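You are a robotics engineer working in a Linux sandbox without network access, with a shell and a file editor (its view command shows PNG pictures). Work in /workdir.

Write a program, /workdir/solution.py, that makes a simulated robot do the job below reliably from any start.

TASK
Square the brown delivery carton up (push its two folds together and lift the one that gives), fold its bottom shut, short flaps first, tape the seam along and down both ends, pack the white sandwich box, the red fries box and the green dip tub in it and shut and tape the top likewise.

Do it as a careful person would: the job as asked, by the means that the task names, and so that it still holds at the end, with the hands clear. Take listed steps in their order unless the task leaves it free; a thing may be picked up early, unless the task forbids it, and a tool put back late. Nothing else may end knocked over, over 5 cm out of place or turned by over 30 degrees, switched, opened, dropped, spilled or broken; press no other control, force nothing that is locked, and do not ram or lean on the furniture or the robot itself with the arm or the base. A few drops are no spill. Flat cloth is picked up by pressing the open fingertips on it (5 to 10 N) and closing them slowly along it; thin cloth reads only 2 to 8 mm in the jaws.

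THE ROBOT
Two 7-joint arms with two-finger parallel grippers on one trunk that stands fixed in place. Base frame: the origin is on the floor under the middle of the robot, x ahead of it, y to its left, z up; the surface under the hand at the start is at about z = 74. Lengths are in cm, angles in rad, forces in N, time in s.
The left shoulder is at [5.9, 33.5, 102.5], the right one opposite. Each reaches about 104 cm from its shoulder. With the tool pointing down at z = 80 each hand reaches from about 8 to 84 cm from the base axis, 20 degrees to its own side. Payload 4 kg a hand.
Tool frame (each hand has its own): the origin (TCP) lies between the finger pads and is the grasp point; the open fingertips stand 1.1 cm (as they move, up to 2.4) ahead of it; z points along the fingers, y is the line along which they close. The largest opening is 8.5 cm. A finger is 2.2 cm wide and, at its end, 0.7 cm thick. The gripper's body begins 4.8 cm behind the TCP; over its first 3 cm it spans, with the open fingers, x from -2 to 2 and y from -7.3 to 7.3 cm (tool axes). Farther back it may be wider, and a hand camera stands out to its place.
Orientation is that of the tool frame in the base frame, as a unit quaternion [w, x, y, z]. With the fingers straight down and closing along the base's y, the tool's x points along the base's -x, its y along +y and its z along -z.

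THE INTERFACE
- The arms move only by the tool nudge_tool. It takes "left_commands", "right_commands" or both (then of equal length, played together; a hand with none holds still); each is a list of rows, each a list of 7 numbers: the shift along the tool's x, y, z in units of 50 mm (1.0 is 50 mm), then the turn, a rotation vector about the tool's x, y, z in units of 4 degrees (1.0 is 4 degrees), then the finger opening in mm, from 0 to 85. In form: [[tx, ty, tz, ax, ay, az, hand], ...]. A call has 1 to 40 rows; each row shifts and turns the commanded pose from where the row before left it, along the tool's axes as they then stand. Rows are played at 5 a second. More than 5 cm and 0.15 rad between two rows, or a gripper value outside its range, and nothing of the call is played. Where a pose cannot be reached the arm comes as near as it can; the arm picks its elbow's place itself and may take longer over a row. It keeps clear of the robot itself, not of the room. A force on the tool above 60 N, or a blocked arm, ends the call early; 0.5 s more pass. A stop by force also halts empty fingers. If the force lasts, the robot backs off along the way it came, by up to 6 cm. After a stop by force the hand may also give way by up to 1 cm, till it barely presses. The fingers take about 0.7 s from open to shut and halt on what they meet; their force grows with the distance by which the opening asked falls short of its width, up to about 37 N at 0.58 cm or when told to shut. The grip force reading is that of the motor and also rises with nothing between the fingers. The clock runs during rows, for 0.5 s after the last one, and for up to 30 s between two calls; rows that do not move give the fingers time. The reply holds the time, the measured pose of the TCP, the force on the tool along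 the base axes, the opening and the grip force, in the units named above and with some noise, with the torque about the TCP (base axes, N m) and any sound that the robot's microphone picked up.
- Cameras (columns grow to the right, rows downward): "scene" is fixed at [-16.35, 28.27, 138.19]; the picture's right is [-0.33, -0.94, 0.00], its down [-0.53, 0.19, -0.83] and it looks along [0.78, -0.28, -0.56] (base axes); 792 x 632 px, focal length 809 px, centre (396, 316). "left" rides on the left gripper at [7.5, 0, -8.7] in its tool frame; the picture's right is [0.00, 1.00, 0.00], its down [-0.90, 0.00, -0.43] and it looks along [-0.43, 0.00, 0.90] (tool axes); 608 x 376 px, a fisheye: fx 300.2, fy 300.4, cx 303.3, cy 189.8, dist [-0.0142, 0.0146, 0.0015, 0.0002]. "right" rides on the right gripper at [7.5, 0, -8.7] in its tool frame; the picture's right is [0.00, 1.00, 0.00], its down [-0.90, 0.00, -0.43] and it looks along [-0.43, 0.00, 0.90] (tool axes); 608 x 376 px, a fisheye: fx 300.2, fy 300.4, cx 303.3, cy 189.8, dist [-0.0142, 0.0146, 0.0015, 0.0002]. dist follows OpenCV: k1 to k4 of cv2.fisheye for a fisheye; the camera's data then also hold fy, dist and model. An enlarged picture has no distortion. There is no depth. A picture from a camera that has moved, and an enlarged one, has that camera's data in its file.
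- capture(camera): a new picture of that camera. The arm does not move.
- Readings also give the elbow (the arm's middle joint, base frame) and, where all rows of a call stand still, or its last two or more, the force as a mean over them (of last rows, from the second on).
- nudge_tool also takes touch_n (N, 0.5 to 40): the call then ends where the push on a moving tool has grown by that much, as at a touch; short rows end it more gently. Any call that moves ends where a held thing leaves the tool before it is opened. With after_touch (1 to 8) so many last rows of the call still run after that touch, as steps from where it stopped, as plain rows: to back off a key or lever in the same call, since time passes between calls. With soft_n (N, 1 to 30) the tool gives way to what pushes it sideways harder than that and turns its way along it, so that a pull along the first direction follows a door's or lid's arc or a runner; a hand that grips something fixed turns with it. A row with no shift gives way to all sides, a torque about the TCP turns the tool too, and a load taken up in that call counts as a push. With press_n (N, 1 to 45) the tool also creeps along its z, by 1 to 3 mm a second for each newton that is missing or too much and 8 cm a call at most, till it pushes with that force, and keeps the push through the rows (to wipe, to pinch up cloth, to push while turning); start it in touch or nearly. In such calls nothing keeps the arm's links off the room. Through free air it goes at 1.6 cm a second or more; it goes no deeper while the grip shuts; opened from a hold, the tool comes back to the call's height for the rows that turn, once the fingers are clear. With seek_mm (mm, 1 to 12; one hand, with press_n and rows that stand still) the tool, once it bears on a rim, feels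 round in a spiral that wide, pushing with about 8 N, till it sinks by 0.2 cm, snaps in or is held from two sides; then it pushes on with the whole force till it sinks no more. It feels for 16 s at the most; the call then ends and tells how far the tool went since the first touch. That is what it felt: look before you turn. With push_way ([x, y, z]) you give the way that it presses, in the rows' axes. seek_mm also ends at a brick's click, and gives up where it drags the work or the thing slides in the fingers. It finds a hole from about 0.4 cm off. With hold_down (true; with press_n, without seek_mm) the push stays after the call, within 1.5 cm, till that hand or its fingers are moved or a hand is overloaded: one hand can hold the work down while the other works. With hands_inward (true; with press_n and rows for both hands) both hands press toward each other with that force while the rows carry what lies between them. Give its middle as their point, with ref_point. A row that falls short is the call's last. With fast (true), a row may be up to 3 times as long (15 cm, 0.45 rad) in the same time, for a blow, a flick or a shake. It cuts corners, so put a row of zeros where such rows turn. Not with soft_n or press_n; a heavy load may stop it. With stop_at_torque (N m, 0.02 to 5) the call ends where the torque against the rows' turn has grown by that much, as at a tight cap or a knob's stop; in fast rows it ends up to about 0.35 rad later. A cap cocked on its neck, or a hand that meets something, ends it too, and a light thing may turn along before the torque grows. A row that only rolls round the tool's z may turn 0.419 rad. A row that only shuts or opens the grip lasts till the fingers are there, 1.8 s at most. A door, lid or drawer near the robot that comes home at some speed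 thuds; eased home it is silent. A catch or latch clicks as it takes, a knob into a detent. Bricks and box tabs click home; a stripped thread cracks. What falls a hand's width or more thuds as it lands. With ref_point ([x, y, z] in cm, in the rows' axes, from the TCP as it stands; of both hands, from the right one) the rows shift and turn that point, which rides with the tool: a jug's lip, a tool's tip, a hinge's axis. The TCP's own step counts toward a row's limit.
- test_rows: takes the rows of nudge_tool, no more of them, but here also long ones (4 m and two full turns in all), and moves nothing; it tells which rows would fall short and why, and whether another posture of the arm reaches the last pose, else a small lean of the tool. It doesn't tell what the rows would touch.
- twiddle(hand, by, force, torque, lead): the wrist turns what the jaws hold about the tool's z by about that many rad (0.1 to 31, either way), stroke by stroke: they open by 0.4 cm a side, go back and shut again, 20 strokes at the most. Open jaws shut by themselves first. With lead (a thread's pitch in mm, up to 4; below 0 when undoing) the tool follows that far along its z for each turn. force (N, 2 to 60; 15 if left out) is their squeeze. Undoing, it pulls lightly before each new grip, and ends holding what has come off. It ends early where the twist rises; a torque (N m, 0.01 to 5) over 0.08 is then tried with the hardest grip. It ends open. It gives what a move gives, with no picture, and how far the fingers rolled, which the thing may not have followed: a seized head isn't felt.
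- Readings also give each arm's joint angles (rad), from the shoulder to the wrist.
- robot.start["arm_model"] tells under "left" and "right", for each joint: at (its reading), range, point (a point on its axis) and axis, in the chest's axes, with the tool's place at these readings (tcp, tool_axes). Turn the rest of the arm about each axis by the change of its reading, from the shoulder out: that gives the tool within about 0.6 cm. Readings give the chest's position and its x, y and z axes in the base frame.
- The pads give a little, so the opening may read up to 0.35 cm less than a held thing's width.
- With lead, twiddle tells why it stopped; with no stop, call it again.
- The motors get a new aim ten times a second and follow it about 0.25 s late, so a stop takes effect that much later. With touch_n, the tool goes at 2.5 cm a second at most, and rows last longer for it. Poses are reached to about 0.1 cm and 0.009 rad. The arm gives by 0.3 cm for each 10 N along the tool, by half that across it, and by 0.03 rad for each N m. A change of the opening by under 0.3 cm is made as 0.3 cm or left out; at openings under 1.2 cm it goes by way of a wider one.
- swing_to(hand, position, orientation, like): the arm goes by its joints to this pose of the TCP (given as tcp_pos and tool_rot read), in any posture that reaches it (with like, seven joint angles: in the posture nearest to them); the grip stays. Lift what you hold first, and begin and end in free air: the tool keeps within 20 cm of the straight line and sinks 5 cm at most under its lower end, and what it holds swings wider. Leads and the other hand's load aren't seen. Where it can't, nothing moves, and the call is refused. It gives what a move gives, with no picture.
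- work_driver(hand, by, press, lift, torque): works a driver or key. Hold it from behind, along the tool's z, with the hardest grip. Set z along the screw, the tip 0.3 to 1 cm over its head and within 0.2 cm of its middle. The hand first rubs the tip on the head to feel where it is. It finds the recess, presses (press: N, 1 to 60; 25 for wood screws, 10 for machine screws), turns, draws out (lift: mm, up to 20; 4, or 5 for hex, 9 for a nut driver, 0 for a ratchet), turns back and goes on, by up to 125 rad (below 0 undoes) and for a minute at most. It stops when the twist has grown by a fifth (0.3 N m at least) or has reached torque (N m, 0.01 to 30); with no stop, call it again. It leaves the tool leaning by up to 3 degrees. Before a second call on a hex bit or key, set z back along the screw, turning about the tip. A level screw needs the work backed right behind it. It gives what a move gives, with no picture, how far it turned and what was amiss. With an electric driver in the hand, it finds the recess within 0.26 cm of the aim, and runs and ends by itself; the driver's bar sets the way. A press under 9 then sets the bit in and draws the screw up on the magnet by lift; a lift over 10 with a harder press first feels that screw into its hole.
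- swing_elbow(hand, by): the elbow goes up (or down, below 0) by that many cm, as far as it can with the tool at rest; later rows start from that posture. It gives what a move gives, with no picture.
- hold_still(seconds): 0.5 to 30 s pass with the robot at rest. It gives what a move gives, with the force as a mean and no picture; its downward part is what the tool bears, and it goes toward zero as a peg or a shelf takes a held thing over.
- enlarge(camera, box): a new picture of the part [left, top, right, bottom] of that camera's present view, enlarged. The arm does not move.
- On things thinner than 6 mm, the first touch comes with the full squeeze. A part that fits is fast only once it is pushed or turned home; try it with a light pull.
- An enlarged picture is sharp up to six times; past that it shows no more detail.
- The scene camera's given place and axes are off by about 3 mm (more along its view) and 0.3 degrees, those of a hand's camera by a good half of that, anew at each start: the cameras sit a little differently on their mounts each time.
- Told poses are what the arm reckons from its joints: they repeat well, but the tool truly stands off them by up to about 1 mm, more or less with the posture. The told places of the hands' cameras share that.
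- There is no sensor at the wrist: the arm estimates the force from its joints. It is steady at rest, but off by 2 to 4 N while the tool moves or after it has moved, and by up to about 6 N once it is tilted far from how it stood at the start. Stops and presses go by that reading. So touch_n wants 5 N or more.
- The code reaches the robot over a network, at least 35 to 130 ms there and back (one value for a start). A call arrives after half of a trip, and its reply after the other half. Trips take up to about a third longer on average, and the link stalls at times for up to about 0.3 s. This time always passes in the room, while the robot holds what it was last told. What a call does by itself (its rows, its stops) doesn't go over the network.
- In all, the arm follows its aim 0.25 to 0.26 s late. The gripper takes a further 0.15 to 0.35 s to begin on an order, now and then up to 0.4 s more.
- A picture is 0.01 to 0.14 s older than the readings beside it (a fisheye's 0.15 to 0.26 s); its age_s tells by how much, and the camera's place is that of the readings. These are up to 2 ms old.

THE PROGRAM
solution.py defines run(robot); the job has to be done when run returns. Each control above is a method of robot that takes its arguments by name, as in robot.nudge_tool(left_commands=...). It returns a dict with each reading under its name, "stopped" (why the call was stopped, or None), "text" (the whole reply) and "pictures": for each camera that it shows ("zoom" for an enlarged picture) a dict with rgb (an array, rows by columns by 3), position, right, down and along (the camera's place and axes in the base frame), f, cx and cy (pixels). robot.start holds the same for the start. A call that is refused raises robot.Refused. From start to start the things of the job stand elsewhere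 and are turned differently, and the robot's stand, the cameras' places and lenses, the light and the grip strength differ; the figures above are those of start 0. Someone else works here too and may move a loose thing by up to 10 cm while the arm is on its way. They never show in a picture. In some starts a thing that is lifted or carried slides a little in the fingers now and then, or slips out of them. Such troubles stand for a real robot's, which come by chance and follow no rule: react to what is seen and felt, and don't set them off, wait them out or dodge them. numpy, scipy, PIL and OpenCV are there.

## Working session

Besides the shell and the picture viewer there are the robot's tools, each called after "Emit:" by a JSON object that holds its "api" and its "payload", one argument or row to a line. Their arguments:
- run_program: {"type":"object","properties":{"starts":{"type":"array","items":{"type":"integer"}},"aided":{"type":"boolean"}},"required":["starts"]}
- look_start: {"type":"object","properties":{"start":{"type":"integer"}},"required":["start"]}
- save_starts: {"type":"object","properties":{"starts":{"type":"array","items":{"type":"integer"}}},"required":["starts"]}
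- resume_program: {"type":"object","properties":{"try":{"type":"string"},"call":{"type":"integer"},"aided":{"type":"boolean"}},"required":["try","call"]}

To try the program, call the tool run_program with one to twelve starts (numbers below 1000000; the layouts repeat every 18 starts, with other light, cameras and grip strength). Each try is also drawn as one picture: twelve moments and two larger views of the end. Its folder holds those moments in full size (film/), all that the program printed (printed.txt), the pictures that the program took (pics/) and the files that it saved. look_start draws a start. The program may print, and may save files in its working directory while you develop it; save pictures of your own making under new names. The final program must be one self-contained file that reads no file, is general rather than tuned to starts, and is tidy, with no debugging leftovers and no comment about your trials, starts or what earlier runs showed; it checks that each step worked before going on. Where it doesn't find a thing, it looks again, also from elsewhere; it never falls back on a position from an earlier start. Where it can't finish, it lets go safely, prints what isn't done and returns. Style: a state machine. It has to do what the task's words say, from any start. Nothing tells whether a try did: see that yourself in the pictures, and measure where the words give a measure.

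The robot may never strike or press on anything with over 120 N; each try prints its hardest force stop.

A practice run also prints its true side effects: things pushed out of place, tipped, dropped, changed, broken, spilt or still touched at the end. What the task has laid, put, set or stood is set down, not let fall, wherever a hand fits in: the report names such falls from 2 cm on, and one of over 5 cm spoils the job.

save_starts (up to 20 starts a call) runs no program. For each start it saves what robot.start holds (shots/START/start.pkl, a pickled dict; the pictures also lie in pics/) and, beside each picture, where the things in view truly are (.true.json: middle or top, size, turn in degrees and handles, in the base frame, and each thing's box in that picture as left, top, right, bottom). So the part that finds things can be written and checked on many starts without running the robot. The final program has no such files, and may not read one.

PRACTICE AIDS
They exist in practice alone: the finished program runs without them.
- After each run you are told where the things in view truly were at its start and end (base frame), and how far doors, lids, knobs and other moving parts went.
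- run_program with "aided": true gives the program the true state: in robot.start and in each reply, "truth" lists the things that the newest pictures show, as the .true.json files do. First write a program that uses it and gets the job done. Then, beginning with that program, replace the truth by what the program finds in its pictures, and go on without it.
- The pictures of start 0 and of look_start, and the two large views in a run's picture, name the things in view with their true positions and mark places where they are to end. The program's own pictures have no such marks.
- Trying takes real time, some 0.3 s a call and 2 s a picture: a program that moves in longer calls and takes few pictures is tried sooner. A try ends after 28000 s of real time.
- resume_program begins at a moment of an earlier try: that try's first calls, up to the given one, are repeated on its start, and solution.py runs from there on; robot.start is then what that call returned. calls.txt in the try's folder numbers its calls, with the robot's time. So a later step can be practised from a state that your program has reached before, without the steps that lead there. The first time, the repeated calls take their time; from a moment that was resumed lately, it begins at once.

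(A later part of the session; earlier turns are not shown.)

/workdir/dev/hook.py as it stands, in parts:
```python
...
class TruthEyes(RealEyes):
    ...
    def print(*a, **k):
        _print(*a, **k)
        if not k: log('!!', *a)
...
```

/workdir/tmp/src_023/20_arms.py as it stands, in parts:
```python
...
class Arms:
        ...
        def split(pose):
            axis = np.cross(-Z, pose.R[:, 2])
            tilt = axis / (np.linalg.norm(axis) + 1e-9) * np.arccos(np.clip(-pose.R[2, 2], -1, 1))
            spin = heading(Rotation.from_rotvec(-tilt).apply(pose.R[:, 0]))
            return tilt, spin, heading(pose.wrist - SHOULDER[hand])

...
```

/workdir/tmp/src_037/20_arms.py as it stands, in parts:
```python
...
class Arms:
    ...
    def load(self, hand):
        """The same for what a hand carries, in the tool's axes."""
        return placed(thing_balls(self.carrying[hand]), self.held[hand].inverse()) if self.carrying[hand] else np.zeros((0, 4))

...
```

View /workdir/runs/038_start263/film.png

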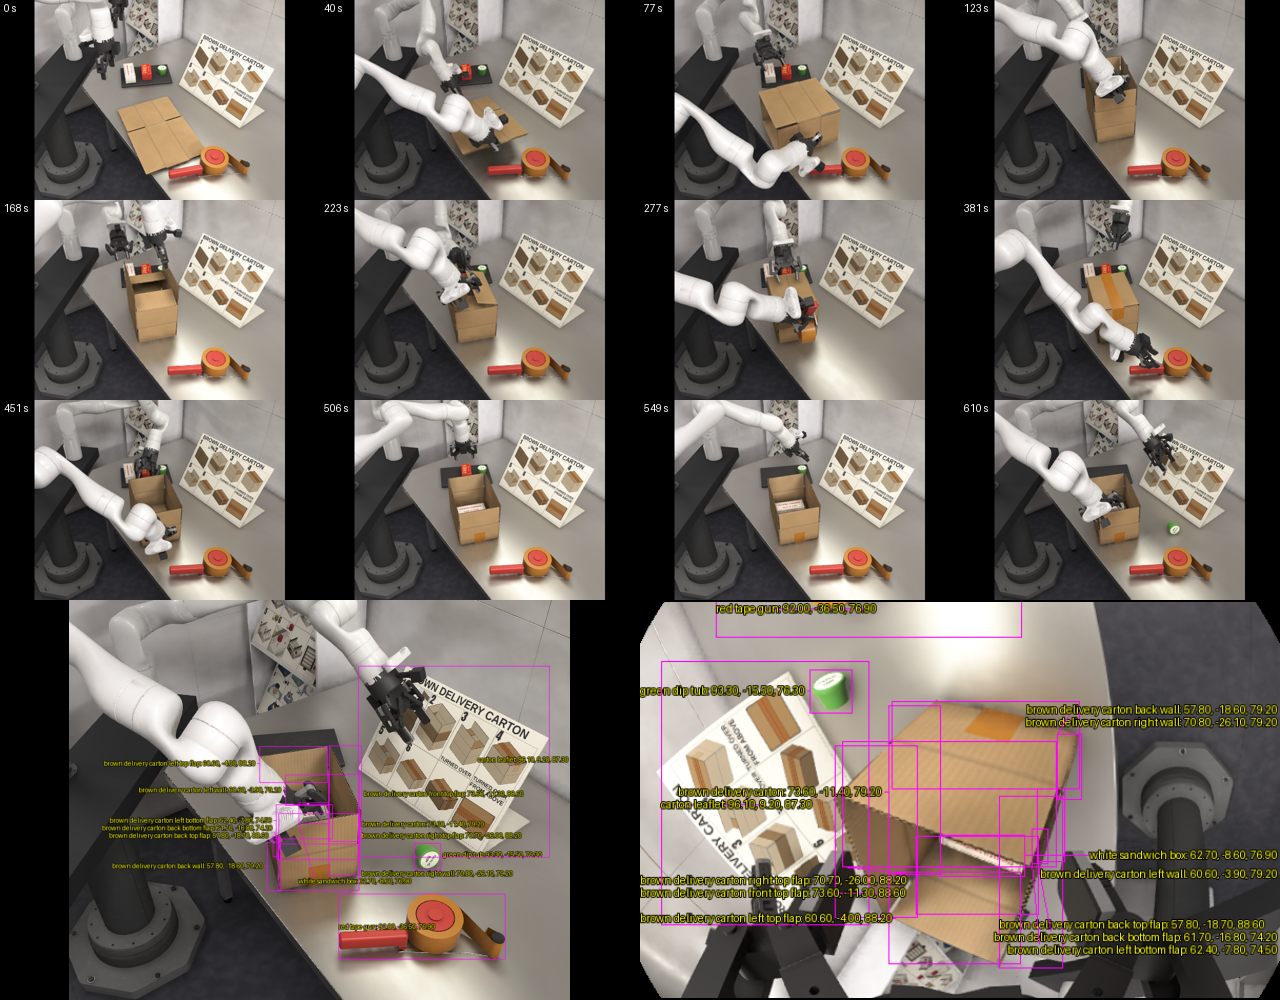

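View /workdir/runs/038_start257/film.png

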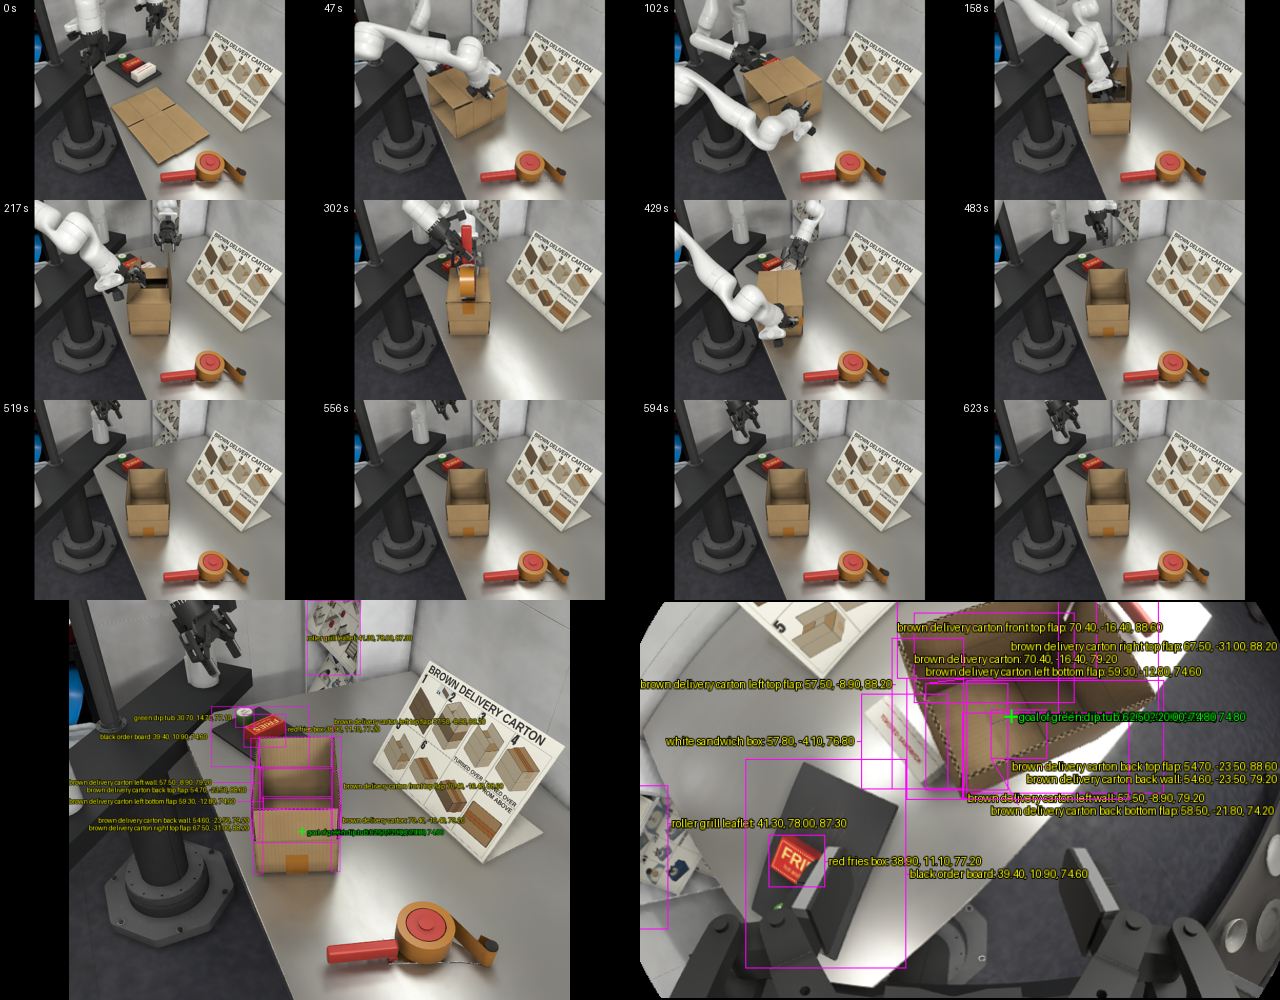

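View /workdir/runs/038_start252/film.png

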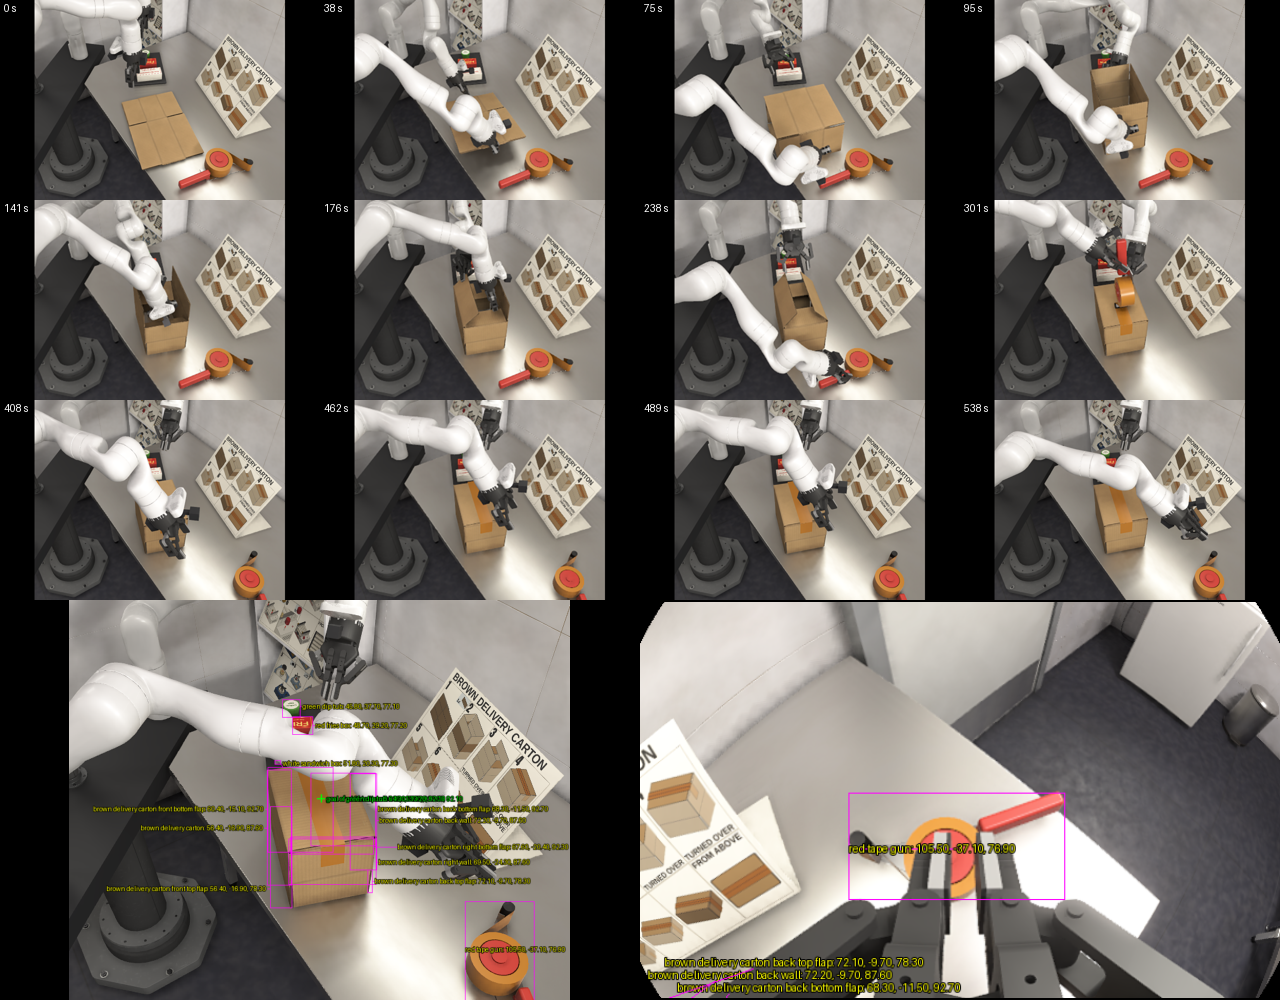

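```bash
cd /workdir && ls runs/038_start257/pics | grep png | tail -60 | tr '\n' ' '; echo; sed -n 205,235p runs/038_start257/calls.txt | tr '\n' ';'; echo; cat runs/038_start257/pics/$(ls runs/038_start257/pics | grep json | tail -1); echo; sed -n 170,200p runs/038_start252/calls.txt | tr '\n' ';'; cat dev/hook.py; cat dev/exp18.py; cat dev/exp17.py
```

```text
221_scene.png 222_left.png 223_right.png 225_scene.png 226_left.png 227_right.png 234_scene.png 235_left.png 236_right.png 243_scene.png 244_left.png 245_right.png 252_scene.png 253_left.png 254_right.png 256_scene.png 257_left.png 258_right.png 260_scene.png 261_left.png 262_right.png 264_scene.png 265_left.png 266_right.png 268_scene.png 269_left.png 270_right.png 272_scene.png 273_left.png 274_right.png 276_scene.png 277_left.png 278_right.png 280_scene.png 281_left.png 282_right.png 284_scene.png 285_left.png 286_right.png 288_scene.png 289_left.png 290_right.png 292_scene.png 293_left.png 294_right.png 296_scene.png 297_left.png 298_right.png 300_scene.png 301_left.png 302_right.png 304_scene.png 305_left.png 306_right.png 308_scene.png 309_left.png 310_right.png 312_scene.png 313_left.png 314_right.png 
205 450.1 s capture;206 450.2 s capture;207 452.8 s swing_to;208 456.2 s swing_to;209 459.6 s swing_to;210 460.9 s swing_to;211 462.1 s nudge_tool;212 468.0 s nudge_tool;213 468.0 s capture;214 468.3 s capture;215 468.5 s capture;216 472.6 s nudge_tool;217 475.5 s nudge_tool;218 477.5 s nudge_tool;219 478.6 s nudge_tool;220 480.8 s nudge_tool;221 482.6 s nudge_tool;222 482.6 s capture;223 482.9 s capture;224 483.1 s capture;225 490.9 s nudge_tool;226 490.9 s capture;227 491.2 s capture;228 491.4 s capture;229 499.2 s nudge_tool;230 499.2 s capture;231 499.5 s capture;232 499.7 s capture;233 507.4 s nudge_tool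;234 507.4 s capture;235 507.7 s capture;
{"position": [45.54, -11.95, 121.24], "right": [-0.0045, -1.0, -0.0008], "down": [-0.9969, 0.0046, -0.0778], "along": [0.0778, 0.0004, -0.9969], "f": 300.2, "cx": 303.3, "cy": 189.8, "fy": 300.4, "dist": [-0.0142, 0.0146, 0.0015, 0.0002], "model": "fisheye", "age_s": 0.214}
170 382.0 s nudge_tool;171 389.1 s nudge_tool;172 389.9 s nudge_tool;173 390.8 s nudge_tool;174 391.6 s nudge_tool;175 392.8 s nudge_tool;176 393.6 s nudge_tool;177 394.4 s nudge_tool;178 395.5 s nudge_tool;179 398.6 s nudge_tool;180 401.1 s nudge_tool;181 405.6 s swing_to;182 407.6 s nudge_tool;183 407.7 s capture;184 408.0 s capture;185 408.2 s capture;186 418.8 s swing_to;187 421.0 s nudge_tool;188 423.4 s nudge_tool;189 424.1 s nudge_tool;190 425.1 s nudge_tool;191 425.9 s nudge_tool;192 427.7 s nudge_tool;193 429.8 s nudge_tool;194 432.0 s nudge_tool;195 436.2 s nudge_tool;196 436.3 s capture;197 436.7 s capture;198 436.9 s capture;199 447.6 s nudge_tool;200 450.0 s nudge_tool;
# ======================================================================================== dev hook
import json, pickle, sys, time, traceback
np.set_printoptions(precision=2, suppress=True, linewidth=200)
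LOGF = open('log.txt', 'w')
def log(*a):
    print(*a, file=LOGF); LOGF.flush()
_print = print
def f3(v, n=1): return '(' + ' '.join(f'{x:.{n}f}' for x in v) + ')'
TN = {SANDWICH: 'white sandwich box', FRIES: 'red fries box', TUB: 'green dip tub', GUN: 'red tape gun'}

class Tap:
    """wraps the robot: logs each call, keeps the truth"""
    def __init__(s, robot):
        s.r = robot; s.start = robot.start; s.Refused = robot.Refused; s.truth = {}; s.n = 0; s.job = None; s.fresh = set(); s.inhand = {}; s.seen = {}
        s.take(robot.start); s.last = robot.start
    def take(s, r):
        if 'left_tcp_pos' in r: s.fresh = set()
        for t in r.get('truth', []) or []:
            k = t['name'].replace('brown delivery carton', 'C'); s.truth[k] = t; s.fresh.add(k)
        if 'left_tcp_pos' in r: s.last = r
    def where(s):
        f = sys._getframe(2); out = []
        while f:
            if isinstance(f.f_locals.get('self'), (Job, Roller)) and f.f_code.co_name not in ('lead', 'go', 'run', '<lambda>', 'state', '__init__'):
                out.append(f'{f.f_code.co_name}:{f.f_lineno - JOB0}')
            f = f.f_back
        return '<'.join(out[:2])
    def brief(s):
        o = ''
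        for k, t in s.truth.items():
            if 'now' in t and abs(t['now']) > 1.5 and 'back wall' not in k and 'right wall' not in k:
                if 'bottom' in k and s.job and s.job.shape.turns > 1 and abs(t['now'] - 90) < 2: continue
                o += f" {''.join(w[0] if w != 'back' else 'K' for w in k.split()[1:])}={t['now']:.0f}"
        tb = true_box(s)
        if tb and s.job and s.job.box:
            o += f" d{f3(s.job.box.local(tb.p)[:2])} {wrap(tb.yaw - s.job.box.yaw):.0f} t{s.truth['C'].get('tilt')}"
        if s.job:
            for h, thing in s.job.arms.carrying.items():
                if thing and TN[thing] in s.fresh:
                    w, x, y, z = s.last[h + '_tool_rot']; P = Pose(np.array(s.last[h + '_tcp_pos']), Rotation.from_quat([x, y, z, w]).as_matrix())
                    o += f" in{f3(P.local(np.array(s.truth[TN[thing]]['centre'])))}"
        return o
    def slide(s):
        for n, k in TN.items():
            if k in s.fresh and s.job:
                c = np.array(s.truth[k]['centre']); was = s.seen.get(k)
                if was is None or np.linalg.norm(c - was) > .6:
                    s.seen[k] = c
                    if was is not None and n not in s.job.arms.carrying.values(): log(f"   MOVED {n} {f3(was)} -> {f3(c)} yaw {s.truth[k]['yaw']} tilt {s.truth[k]['tilt']}")
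        for h, thing in s.job.arms.carrying.items() if s.job else ():
            if not thing: s.inhand.pop(h, None)
            elif TN[thing] in s.fresh:
                w, x, y, z = s.last[h + '_tool_rot']; P = Pose(np.array(s.last[h + '_tcp_pos']), Rotation.from_quat([x, y, z, w]).as_matrix())
                now = P.local(np.array(s.truth[TN[thing]]['centre'])); was = s.inhand.get(h)
                if was is None or np.linalg.norm(now - was) > .4:
                    s.inhand[h] = now
                    if was is not None: log(f'   SLIDE {thing} {f3(was)} -> {f3(now)}')
                    if STUB: record(s.job.eyes, 'hand', {h: s.capture(camera=h)['pictures'][h]}, name=thing, inhand=now)
    def __getattr__(s, name):
        def call(**kw):
            s.n += 1
            try: r = getattr(s.r, name)(**kw)
            except s.Refused as e:
                log(f'[{s.n}] {s.where()} REFUSED {name} {e}'); s.n -= 1; raise
            s.take(r)
            if name in ('capture', 'enlarge', 'test_rows'): return r
            o = f"[{s.n}] {r['time_s']:.0f}s {s.where()}" + ('' if name == 'nudge_tool' else ' ' + name)
            B = s.job.box if s.job and s.job.box else Pose(vec(0, 0, 0), np.eye(3))
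            for h in HANDS:
                if h + '_commands' in kw or kw.get('hand') == h:
                    p = np.array(r[h + '_tcp_pos']); aim = s.job.arms.aim[h]
                    o += f" |{h[0]} p{f3(B.local(p))} e{f3((p - aim.p) @ B.R)} F{f3(np.array(r[h + '_ft_force']) @ B.R, 0)}"
                    if s.job.arms.carrying[h] == GUN and s.where().split(':')[0] in ('land', 'roll', 'lift', 'cut_tape', 'tape', ''):
                        w, x, y, z = r[h + '_tool_rot']; G = Pose(p, Rotation.from_quat([x, y, z, w]).as_matrix()) @ s.job.arms.held[h].inverse()
                        o += f" ROL{f3(B.local(G.point(ROLLER)) - s.job.deck * Z, 2)} M{f3(np.array(r[h + '_moment']) @ B.R, 2)}"
                    if r[h + '_width'] > .05: o += f" w{r[h + '_width']:.2f}/{r[h + '_finger_force']:.0f}"
                    o += ' q' + f3(r[h + '_joint angles'])
                    if kw.get('like'): o += ' like' + f3(np.array(r[h + '_joint angles']) - kw['like'])
            if r.get('stopped'): o += ' STOP ' + str(r['stopped'])[:150]
            extra = [l[:150] for l in r['text'].split('\n') if not l.startswith(('time_s', 'left_', 'right_', 'chest', 'left joints', 'right joints', 'stop'))]
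            b = s.brief()
            log(o + (' ' + str(extra) if extra else '') + (' =>' + b if b != getattr(s, 'lastb', None) else '')); s.lastb = b
            s.slide()
            return r
        return call

def true_box(tap):
    t = tap.truth
    if 'C' not in t: return None
    c = t['C']
    if 'C left wall' in t and 'C right wall' in t and t['C left wall']['now'] > 70 and c['tilt'] > 20:
        l, r = np.array(t['C left wall']['centre']), np.array(t['C right wall']['centre'])
        yaw = heading(r - l); 
        if c['tilt'] > 80 and c['tilt'] < 100 and abs(wrap(c['yaw'] - yaw, 180)) < 8: yaw += wrap(c['yaw'] - yaw, 180)
        return Pose.on_table(*((l + r) / 2)[:2], yaw)
    return Pose.on_table(*c['centre'][:2], c['yaw'])
def true_shape(tap):
    t = tap.truth; c = t['C']
    lw = t['C left wall']['now'] if 'C left wall' in t else 2
    z = c['centre'][2] - TABLE
    turns = LYING if z < 2.5 else UPRIGHT if z < 8 else BOTTOM_UP if z < 15.5 else ON_ITS_SIDE
    end = 'bottom' if turns == BOTTOM_UP else 'top'
    g = lambda n: t.get(f'C {n} {end} flap', {}).get('now', 0)
    near, far = ('front', 'back') if turns == BOTTOM_UP else ('back', 'front')
    return Shape(turns, lw, min(g('left'), g('right')), g(near), g(far))
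def true_thing(tap, name):
    t = tap.truth.get(TN[name])
    if not t: return None
    if name == GUN:
        if 45 < t['tilt'] < 135: return None
        return Pose.on_table(*t['centre'][:2], t['yaw'], GUN_HEIGHT) @ Pose(0 * X, rot(X, 180 * (t['tilt'] > 90))) @ Pose(vec(3.65, .9, 0), np.eye(3))
    return Pose.on_table(*t['centre'][:2], t['yaw'], t['foot_top_z'][0] - TABLE)

RECORDS = []
def record(eyes, kind, pics, **kw):
    tap = eyes.robot; out = {}
    for cam, p in pics.items():
        out[cam] = {k: v for k, v in p.items() if k != 'rgb'}
        out[cam]['png'] = cv2.imencode('.png', np.ascontiguousarray(p['rgb']), [cv2.IMWRITE_PNG_COMPRESSION, 1])[1]
    plain = lambda v: ('Pose', v.p, v.R) if isinstance(v, Pose) else ('Shape', *v) if isinstance(v, Shape) else [plain(x) for x in v] if isinstance(v, (list, tuple)) else v
    rec = dict(kind=kind, n=tap.n, where=tap.where(), pics=out, truth=dict(tap.truth), fresh=set(tap.fresh), carrying=dict(eyes.arms.carrying), held=plain([eyes.arms.held[h] for h in HANDS]),
               reading={k: v for k, v in tap.last.items() if k not in ('pictures', 'truth')}, **{k: plain(v) for k, v in kw.items()})
    pickle.dump(rec, open(f'look_{tap.n:04d}_{kind}.pkl', 'wb'))

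RealEyes = Eyes
_best_fit = best_fit; AG = []
def best_fit(*a):
    r = _best_fit(*a); AG.append(agreement(a[0], a[1], r)); return r
class CamTap:
    def __init__(s, tap): s.tap = tap; s.pics = {}
    def capture(s, camera):
        r = s.tap.capture(camera=camera); s.pics[camera] = r['pictures'][camera]; return r
    def __getattr__(s, n): return getattr(s.tap, n)
class TruthEyes(RealEyes):
    """real vision, checked against the truth; with STUB the truth is used"""
    def __init__(s, robot, arms):
        RealEyes.__init__(s, CamTap(robot), arms)
    def both(s, kind, real, truth, period=360, **kw):
        AG.clear(); t0 = time.process_time()
        try: seen = real()
        except Exception:
            if not STUB: raise
            log(traceback.format_exc()); seen = None
        record(s, kind, {c: s.robot.pics[c] for c in s.views}, **kw)
        t = truth() if s.robot.truth and ('C' in s.robot.truth or kind in ('gun', 'food', 'down')) else None
        o = f'   see {kind} {kw.get("name", "")}'
        if isinstance(seen, Pose): o += f' {f3(seen.p[:2])} {seen.yaw:.0f}' + (f' err{f3(t.local(seen.p)[:2])} {wrap(seen.yaw - t.yaw, period):.1f}' if t else '')
        else: o += f' {tuple(seen) if isinstance(seen, Shape) else seen}' + (' WRONG ' + str(t) if t and seen != t else '')
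        log(o, f3(AG[-1], 2) if AG else '', f'{time.process_time() - t0:.1f}s')
        return t if STUB and t else seen
    def survey(s):
        out = RealEyes.survey(s); record(s, 'survey', s.robot.pics)
        log('   survey', {k: (f3(v.p[:2]), round(v.yaw)) for k, v in out.items()})
        if STUB:
            out.update({n: true_thing(s.robot, n) for n in SIZE}); out[CARTON] = true_box(s.robot)
            out.setdefault(GUN, Pose.on_table(95, -25, 45, 3))
        return out
    def carton(s, guess, shape):
        return s.both('carton', lambda: RealEyes.carton(s, guess, shape), lambda: true_box(s.robot), guess=guess, shape=shape)
    def likeliest(s, box, shapes):
        def truth():
            t = true_shape(s.robot)
            return min(shapes, key=lambda x: 1000 * abs(x.turns - t.turns) + sum(abs(a - b) for a, b in zip(x[1:], t[1:])))
        got = []
        def real():
            got.extend(RealEyes.likeliest(s, box, shapes)); return got[0]
        shape = s.both('likeliest', real, truth, guess=box, shapes=list(shapes))
        return shape, true_box(s.robot) if STUB else got[1]
    def taped(s, box, deck):
        return s.both('taped', lambda: RealEyes.taped(s, box, deck), lambda: True, guess=box, deck=deck)
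    def gun(s, guess):
        r = s.both('gun', lambda: RealEyes.gun(s, guess), lambda: true_thing(s.robot, GUN) if TN[GUN] in s.robot.fresh else None, guess=guess)
        return r if r and face_up(r) else None
    def fallen_gun(s, guess):
        r = RealEyes.fallen_gun(s, guess); record(s, 'fallen', {c: s.robot.pics[c] for c in s.views}, guess=guess); t = s.robot.truth.get(TN[GUN])
        log('   see fallen', r and f"{f3(r.point(vec(-3.65, -.9, 0)))} {r.yaw:.0f} face {f3(r.R[:, 2])}", t and f"true {t['centre']} {t['yaw']} tilt {t['tilt']} {TN[GUN] in s.robot.fresh}")
        return r
    def overturned_gun(s, guess):
        r = s.both('down', lambda: RealEyes.overturned_gun(s, guess), lambda: true_thing(s.robot, GUN) if TN[GUN] in s.robot.fresh else None, guess=guess)
        return r if r and not face_up(r) else None
    def food(s, name, guess):
        def truth():
            g = true_thing(s.robot, name)
            return g._replace(R=guess.R) if name == TUB else g @ Pose(0 * X, rot(Z, 180)) if abs(wrap(g.yaw - guess.yaw)) > 90 else g
        r = s.both('food', lambda: RealEyes.food(s, name, guess), truth, 180, guess=guess, name=name)
        for n in SIZE if s.robot.truth and 'locate' in s.robot.where() else ():
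            t = s.robot.truth.get(TN[n]); b = true_box(s.robot)
            if t and TN[n] in s.robot.fresh: log('   inside', n, f3(b.local(np.array(t['centre']))), f"{wrap(t['yaw'] - b.yaw, 180):.0f}", t['tilt'])
        return r

def enc(v):
    if isinstance(v, Pose): return {'~P': [v.p.tolist(), v.R.tolist(), None if v.grip is None else float(v.grip)]}
    if isinstance(v, Shape): return {'~S': [float(x) if isinstance(x, float) else int(x) for x in v]}
    if isinstance(v, Bench): return {'~B': enc(vars(v))}
    if isinstance(v, set): return {'~s': list(v)}
    if isinstance(v, dict): return {k: enc(x) for k, x in v.items()}
    if isinstance(v, np.generic): return v.item()
    return v
def dec(v):
    if not isinstance(v, dict): return v
    if '~P' in v: return Pose(np.array(v['~P'][0]), np.array(v['~P'][1]), v['~P'][2])
    if '~S' in v: return Shape(*v['~S'])
    if '~s' in v: return set(v['~s'])
    if '~B' in v:
        b = Bench.__new__(Bench); vars(b).update(dec(v['~B'])); return b
    return {k: dec(x) for k, x in v.items()}
STATES = {}
def logged(job, tap, name):
    real = getattr(Job, name)
    def state(self):
        if sys._getframe(1).f_code.co_name == 'run':
            STATES[tap.n] = dict(state=name, job=enc({k: v for k, v in vars(job).items() if k not in ('robot', 'arms', 'eyes', 'setbacks')}),
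                                 arms=enc({k: getattr(job.arms, k) for k in ('aim', 'carrying', 'held')}), truth=tap.truth.copy())
            json.dump(STATES, open('states.json', 'w')); log(f'>> {name} at call {tap.n}')
            if name in STOP_AT: return None
        return real(self)
    state.__name__ = name
    setattr(Job, name, state)
def resume(job, tap, robot):
    st = RESUME[min(RESUME, key=lambda t: abs(t - robot.start['time_s']))]
    tap.truth = {**st['truth'], **tap.truth}
    vars(job).update(dec(st['job'])); vars(job.arms).update(dec(st['arms']))
    if not hasattr(job.bench, 'gun'): job.bench.gun = job.gun_home or job.gun
    if 'experiment' in globals(): return experiment(job, tap)
    job.run(getattr(job, st['state']))

JOB0 = Roller.__init__.__code__.co_firstlineno - 6
def run(robot):
    global print, Eyes
    tap = Tap(robot)
    def print(*a, **k):
        _print(*a, **k)
        if not k: log('!!', *a)
    Eyes = TruthEyes
    if 'arm_model' not in robot.start: tap.start = {**tap.hold_still(seconds=0.5), 'arm_model': ARM_MODEL}
    job = Job(tap); tap.job = job
    try:
        for name in ('square', 'turn', 'fold_short', 'fold_long', 'fetch_gun', 'tape', 'return_gun', 'inspect', 'pack', 'finish', 'make_room', 'check_square', 'draw_in', 'locate_gun', 'push_gun', 'overturn_gun', 'locate_food'): logged(job, tap, name)
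        if RESUME: resume(job, tap, robot)
        else: job.run(job.survey)
    except Exception:
        log(traceback.format_exc()); raise

# hem the sandwich in, draw it aside, then drop it rolled and take pictures
def square_(self):
    arms, name = self.arms, SANDWICH
    truth = lambda: self.robot.truth[TN[name]]
    real_box, self.box = self.box, self.box
    hand = 'right' if choose_grip('right', name, self.food, self.box) else 'left'
    self.park(HANDS[hand == 'left'])
    place, held = choose_grip(hand, name, self.food, self.box)
    self.food[name] = place; tool = place @ held
    arms.travel(**{hand: [over(tool, 8).opened(78), tool]})
    self.food[name] = place = self.eyes.food(name, place); tool = place @ held
    f = self.food[FRIES]; mirrored = {FRIES: f.moved(1.25 * (place.p - f.p) + place.p - f.p - 0.6 * (place.p - f.p))}
    log('BEFORE', truth()['centre'], truth()['yaw'], hand)
    self.draw_aside(hand, name, tool, mirrored); self.back_off()
    log('HEMMED', truth()['centre'], truth()['yaw'], truth()['tilt'])
    for attempt in range(3):
        try:
            self.pick(hand, name, 12, lambda held: self.food[name]); break
        except Trouble as t:
            self.back_off(); log('TROUBLE', t, truth()['centre'], truth()['yaw'], truth()['tilt'])
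    rng = np.random.default_rng(int(abs(self.robot.start['right_tcp_pos'][0]) * 100))
    for drop in range(3):
        if not arms.carrying[hand]: break
        spot = self.bench.flat.point(vec(rng.uniform(-24, -14), rng.uniform(2, 10), 0)) if drop else self.food[name].p
        aim = arms.aim[hand]; sign = 1 if (aim.R[:, 1] @ (aim.p - SHOULDER[hand])) < 0 else -1
        goal = within_reach(hand, Pose(vec(*spot[:2], TABLE + 17), aim.R @ rot(X, sign * rng.uniform(55, 75))))
        try: arms.travel(**{hand: goal})
        except Trouble as t: log('T', t)
        self.release(hand); arms.wait(1); self.rise(hand, height=26)
        guess = Pose.on_table(*goal.p[:2], 0)
        for offset in (vec(-8, 0, 0), vec(-4, 9, 0)):
            arms.travel(**{hand: overlooking(hand, guess.p + offset)})
            self.eyes.food(name, guess); t = truth(); log('LIES', t['centre'], t['yaw'], t['tilt'], t['foot_top_z'], TN[name] in self.robot.fresh)
        if t['centre'][2] < 70 or t['centre'][2] > 79.5: break
        self.food[name] = Pose.on_table(*t['centre'][:2], t['yaw'], t['foot_top_z'][0] - TABLE + (.8 if 45 < t['tilt'] < 135 else 0))
        choice = choose_grip(hand, name, self.food, self.box)
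        if not choice: break
        tool = choice[0] @ choice[1]
        try:
            arms.travel(**{hand: [over(tool, 8).opened(78), tool]}); self.eyes.food(name, guess); self.lower(hand, tool, name)
            if arms.grasp(hand, 5.6, 5): arms.carrying[hand], arms.held[hand] = name, choice[1]; self.rise(hand, height=16)
        except Trouble as t: log('T', t)
Job.square = square_

# drop the gun at several moments and get it back
DROPS = []
def fold_short(self):
    seed = int(abs(self.robot.start['right_tcp_pos'][0]) * 100)
    DROPS.extend(np.random.default_rng(seed).permutation([1, 2, 3, 4, 6, 7, 8, 9, 10])[:4].tolist())
    return self.fetch_gun
def tape(self):
    arms = self.arms
    self.setbacks.clear()
    if not DROPS or arms.reading['time_s'] > 520: return self.return_gun
    k = DROPS.pop()
    way = upending(arms.aim['right'], self.box @ self.roller(self.COURSE[0])[0], self.room)
    way += [self.box @ p for p in self.roller((19, -32, -TAIL), (20, 0, 5))]
    arms.move(right=way[:k + 1])
    place = arms.pose('right') @ arms.held['right'].inverse()
    self.release('right'); arms.wait(1)
    log(f'DROP {k} hub{f3(place.p)} local{f3(self.box.local(place.p))} edge {self.bench.edge.local(place.p)[1]:.0f}')
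    raise Slip(GUN, place)
_locate = Job.locate_gun
def locate_gun(self):
    try: return _locate(self)
    finally:
        t = self.robot.truth.get(TN[GUN]); c = np.array(t['centre'])
        log(f"LIES {f3(c)} yaw {t['yaw']} tilt {t['tilt']} z {t['foot_top_z']} local{f3(self.box.local(c))} edge {self.bench.edge.local(c)[1]:.0f} far {np.linalg.norm((c - SHOULDER['right'])[:2]):.0f} off {wrap(t['yaw'] - heading(c - SHOULDER['right'])):.0f} fresh {TN[GUN] in self.robot.fresh} turn {gun_turn(self.gun, self.room)}")
        if self.arms.reading['time_s'] > 640: raise SystemExit
Job.fold_short, Job.tape, Job.locate_gun = fold_short, tape, locate_gun
_run = run
def run(robot):
    try: _run(robot)
    except SystemExit: pass
```

```bash
cd /workdir && python3 - <<'P'
import json,glob,cv2,numpy as np
def mont(run,names,out):
    ims=[cv2.imread(f'runs/{run}/pics/{n}.png') for n in names]
    ims=[cv2.resize(i,(608,376)) for i in ims]
    while len(ims)%2: ims.append(ims[0]*0)
    cv2.imwrite(out,np.vstack([np.hstack(ims[i:i+2]) for i in range(0,len(ims),2)]))
mont('038_start257',['253_left','254_right','257_left','258_right','262_right','266_right'],'tmp/m.png')
for run in ('038_start257','038_start263','038_start252','038_start255'):
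    print(run)
    fs=sorted(glob.glob(f'runs/{run}/pics/*right.json'))
    for f in fs[-22:] if run!='038_start255' else []:
        j=json.load(open(f)); print(f.split('/')[-1][:3],j['position'],end='; ')
    print()
P
grep -n '' runs/038_start255/calls.txt | sed -n 85,150p | cut -d: -f2 | tr '\n' ';'
```

```text
038_start257
208 [66.57, -47.47, 109.89]; 214 [71.73, -48.11, 96.26]; 223 [72.27, -48.37, 91.53]; 227 [71.84, -48.72, 91.6]; 236 [72.7, -48.73, 89.96]; 245 [49.73, 12.26, 95.98]; 254 [57.15, 1.02, 113.43]; 258 [41.59, -3.02, 121.31]; 262 [45.62, 6.02, 121.17]; 266 [45.48, -11.93, 121.34]; 270 [41.64, -2.92, 121.34]; 274 [45.55, 6.06, 121.23]; 278 [45.6, -11.9, 121.23]; 282 [41.64, -2.96, 121.34]; 286 [45.51, 6.04, 121.26]; 290 [45.49, -12.01, 121.32]; 294 [41.71, -3.0, 121.3]; 298 [45.61, 6.01, 121.32]; 302 [45.51, -11.92, 121.39]; 306 [41.51, -2.82, 121.29]; 310 [45.55, 6.04, 121.27]; 314 [45.54, -11.95, 121.24]; 
038_start263
065 [73.39, -40.11, 110.64]; 081 [69.39, -42.12, 110.03]; 088 [74.43, -8.68, 116.03]; 103 [79.28, -20.3, 115.99]; 109 [69.13, -42.99, 109.87]; 121 [69.13, -42.98, 109.89]; 130 [75.7, -44.42, 84.92]; 202 [75.16, -42.53, 84.74]; 209 [69.04, -42.14, 109.9]; 217 [74.41, -42.14, 96.26]; 226 [74.91, -43.41, 91.55]; 230 [76.44, -42.3, 91.25]; 239 [75.65, -44.65, 89.91]; 246 [44.22, 23.17, 96.19]; 255 [69.09, -9.24, 108.6]; 263 [68.58, -8.98, 108.76]; 268 [51.96, 25.25, 96.96]; 277 [71.31, -16.24, 109.39]; 285 [69.85, -12.55, 109.51]; 290 [63.71, 24.45, 97.8]; 299 [65.82, 7.34, 115.27]; 307 [70.66, -44.2, 101.63]; 
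038_start252
000 [45.96, -10.23, 109.41]; 003 [45.97, -10.22, 109.4]; 012 [79.29, -31.68, 98.25]; 035 [73.92, -44.77, 105.17]; 043 [78.33, -45.1, 91.0]; 054 [73.71, -42.82, 96.23]; 065 [74.28, -40.51, 110.72]; 081 [69.68, -42.37, 110.01]; 088 [74.82, -9.49, 116.07]; 103 [79.58, -20.71, 116.06]; 107 [68.71, -43.15, 110.0]; 119 [68.71, -43.13, 110.01]; 128 [76.43, -42.81, 84.82]; 198 [65.16, -40.21, 121.32]; 216 [79.97, -44.9, 121.28]; 230 [81.03, -34.08, 121.27]; 243 [81.11, -34.26, 121.17]; 256 [81.14, -34.64, 121.21]; 269 [81.12, -34.22, 121.22]; 
038_start255

85 194.1 s nudge_tool;86 204.7 s hold_still;87 207.3 s nudge_tool;88 209.3 s nudge_tool;89 212.8 s nudge_tool;90 215.9 s swing_to;91 218.8 s swing_to;92 221.0 s nudge_tool;93 221.2 s capture;94 221.4 s capture;95 221.7 s capture;96 225.7 s nudge_tool;97 227.8 s swing_to;98 229.8 s nudge_tool;99 229.9 s capture;100 230.1 s capture;101 230.4 s capture;102 232.3 s nudge_tool;103 234.3 s nudge_tool;104 237.3 s nudge_tool;105 239.9 s nudge_tool;106 243.3 s nudge_tool;107 245.0 s nudge_tool;108 253.6 s hold_still;109 255.6 s nudge_tool;110 257.4 s nudge_tool;111 258.8 s nudge_tool;112 258.9 s capture;113 259.2 s capture;114 259.5 s capture;115 263.9 s nudge_tool;116 266.0 s swing_to;117 267.2 s nudge_tool;118 267.3 s capture;119 267.6 s capture;120 267.8 s capture;121 269.8 s nudge_tool;122 271.8 s nudge_tool;123 274.4 s nudge_tool;124 276.2 s nudge_tool;125 284.8 s hold_still;126 286.9 s nudge_tool;127 288.7 s nudge_tool;128 290.1 s nudge_tool;129 290.1 s capture;130 290.5 s capture;131 290.7 s capture;132 292.9 s swing_to;133 297.5 s swing_to;134 298.8 s swing_to;135 300.6 s nudge_tool;136 304.4 s nudge_tool;137 304.5 s capture;138 304.8 s capture;139 305.0 s capture;140 309.8 s nudge_tool;141 311.9 s nudge_tool;142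 314.7 s nudge_tool;143 320.8 s nudge_tool;144 324.2 s nudge_tool;145 324.3 s capture;146 324.6 s capture;147 327.5 s nudge_tool;148 329.5 s nudge_tool;149 332.5 s nudge_tool;150 334.7 s nudge_tool;
```

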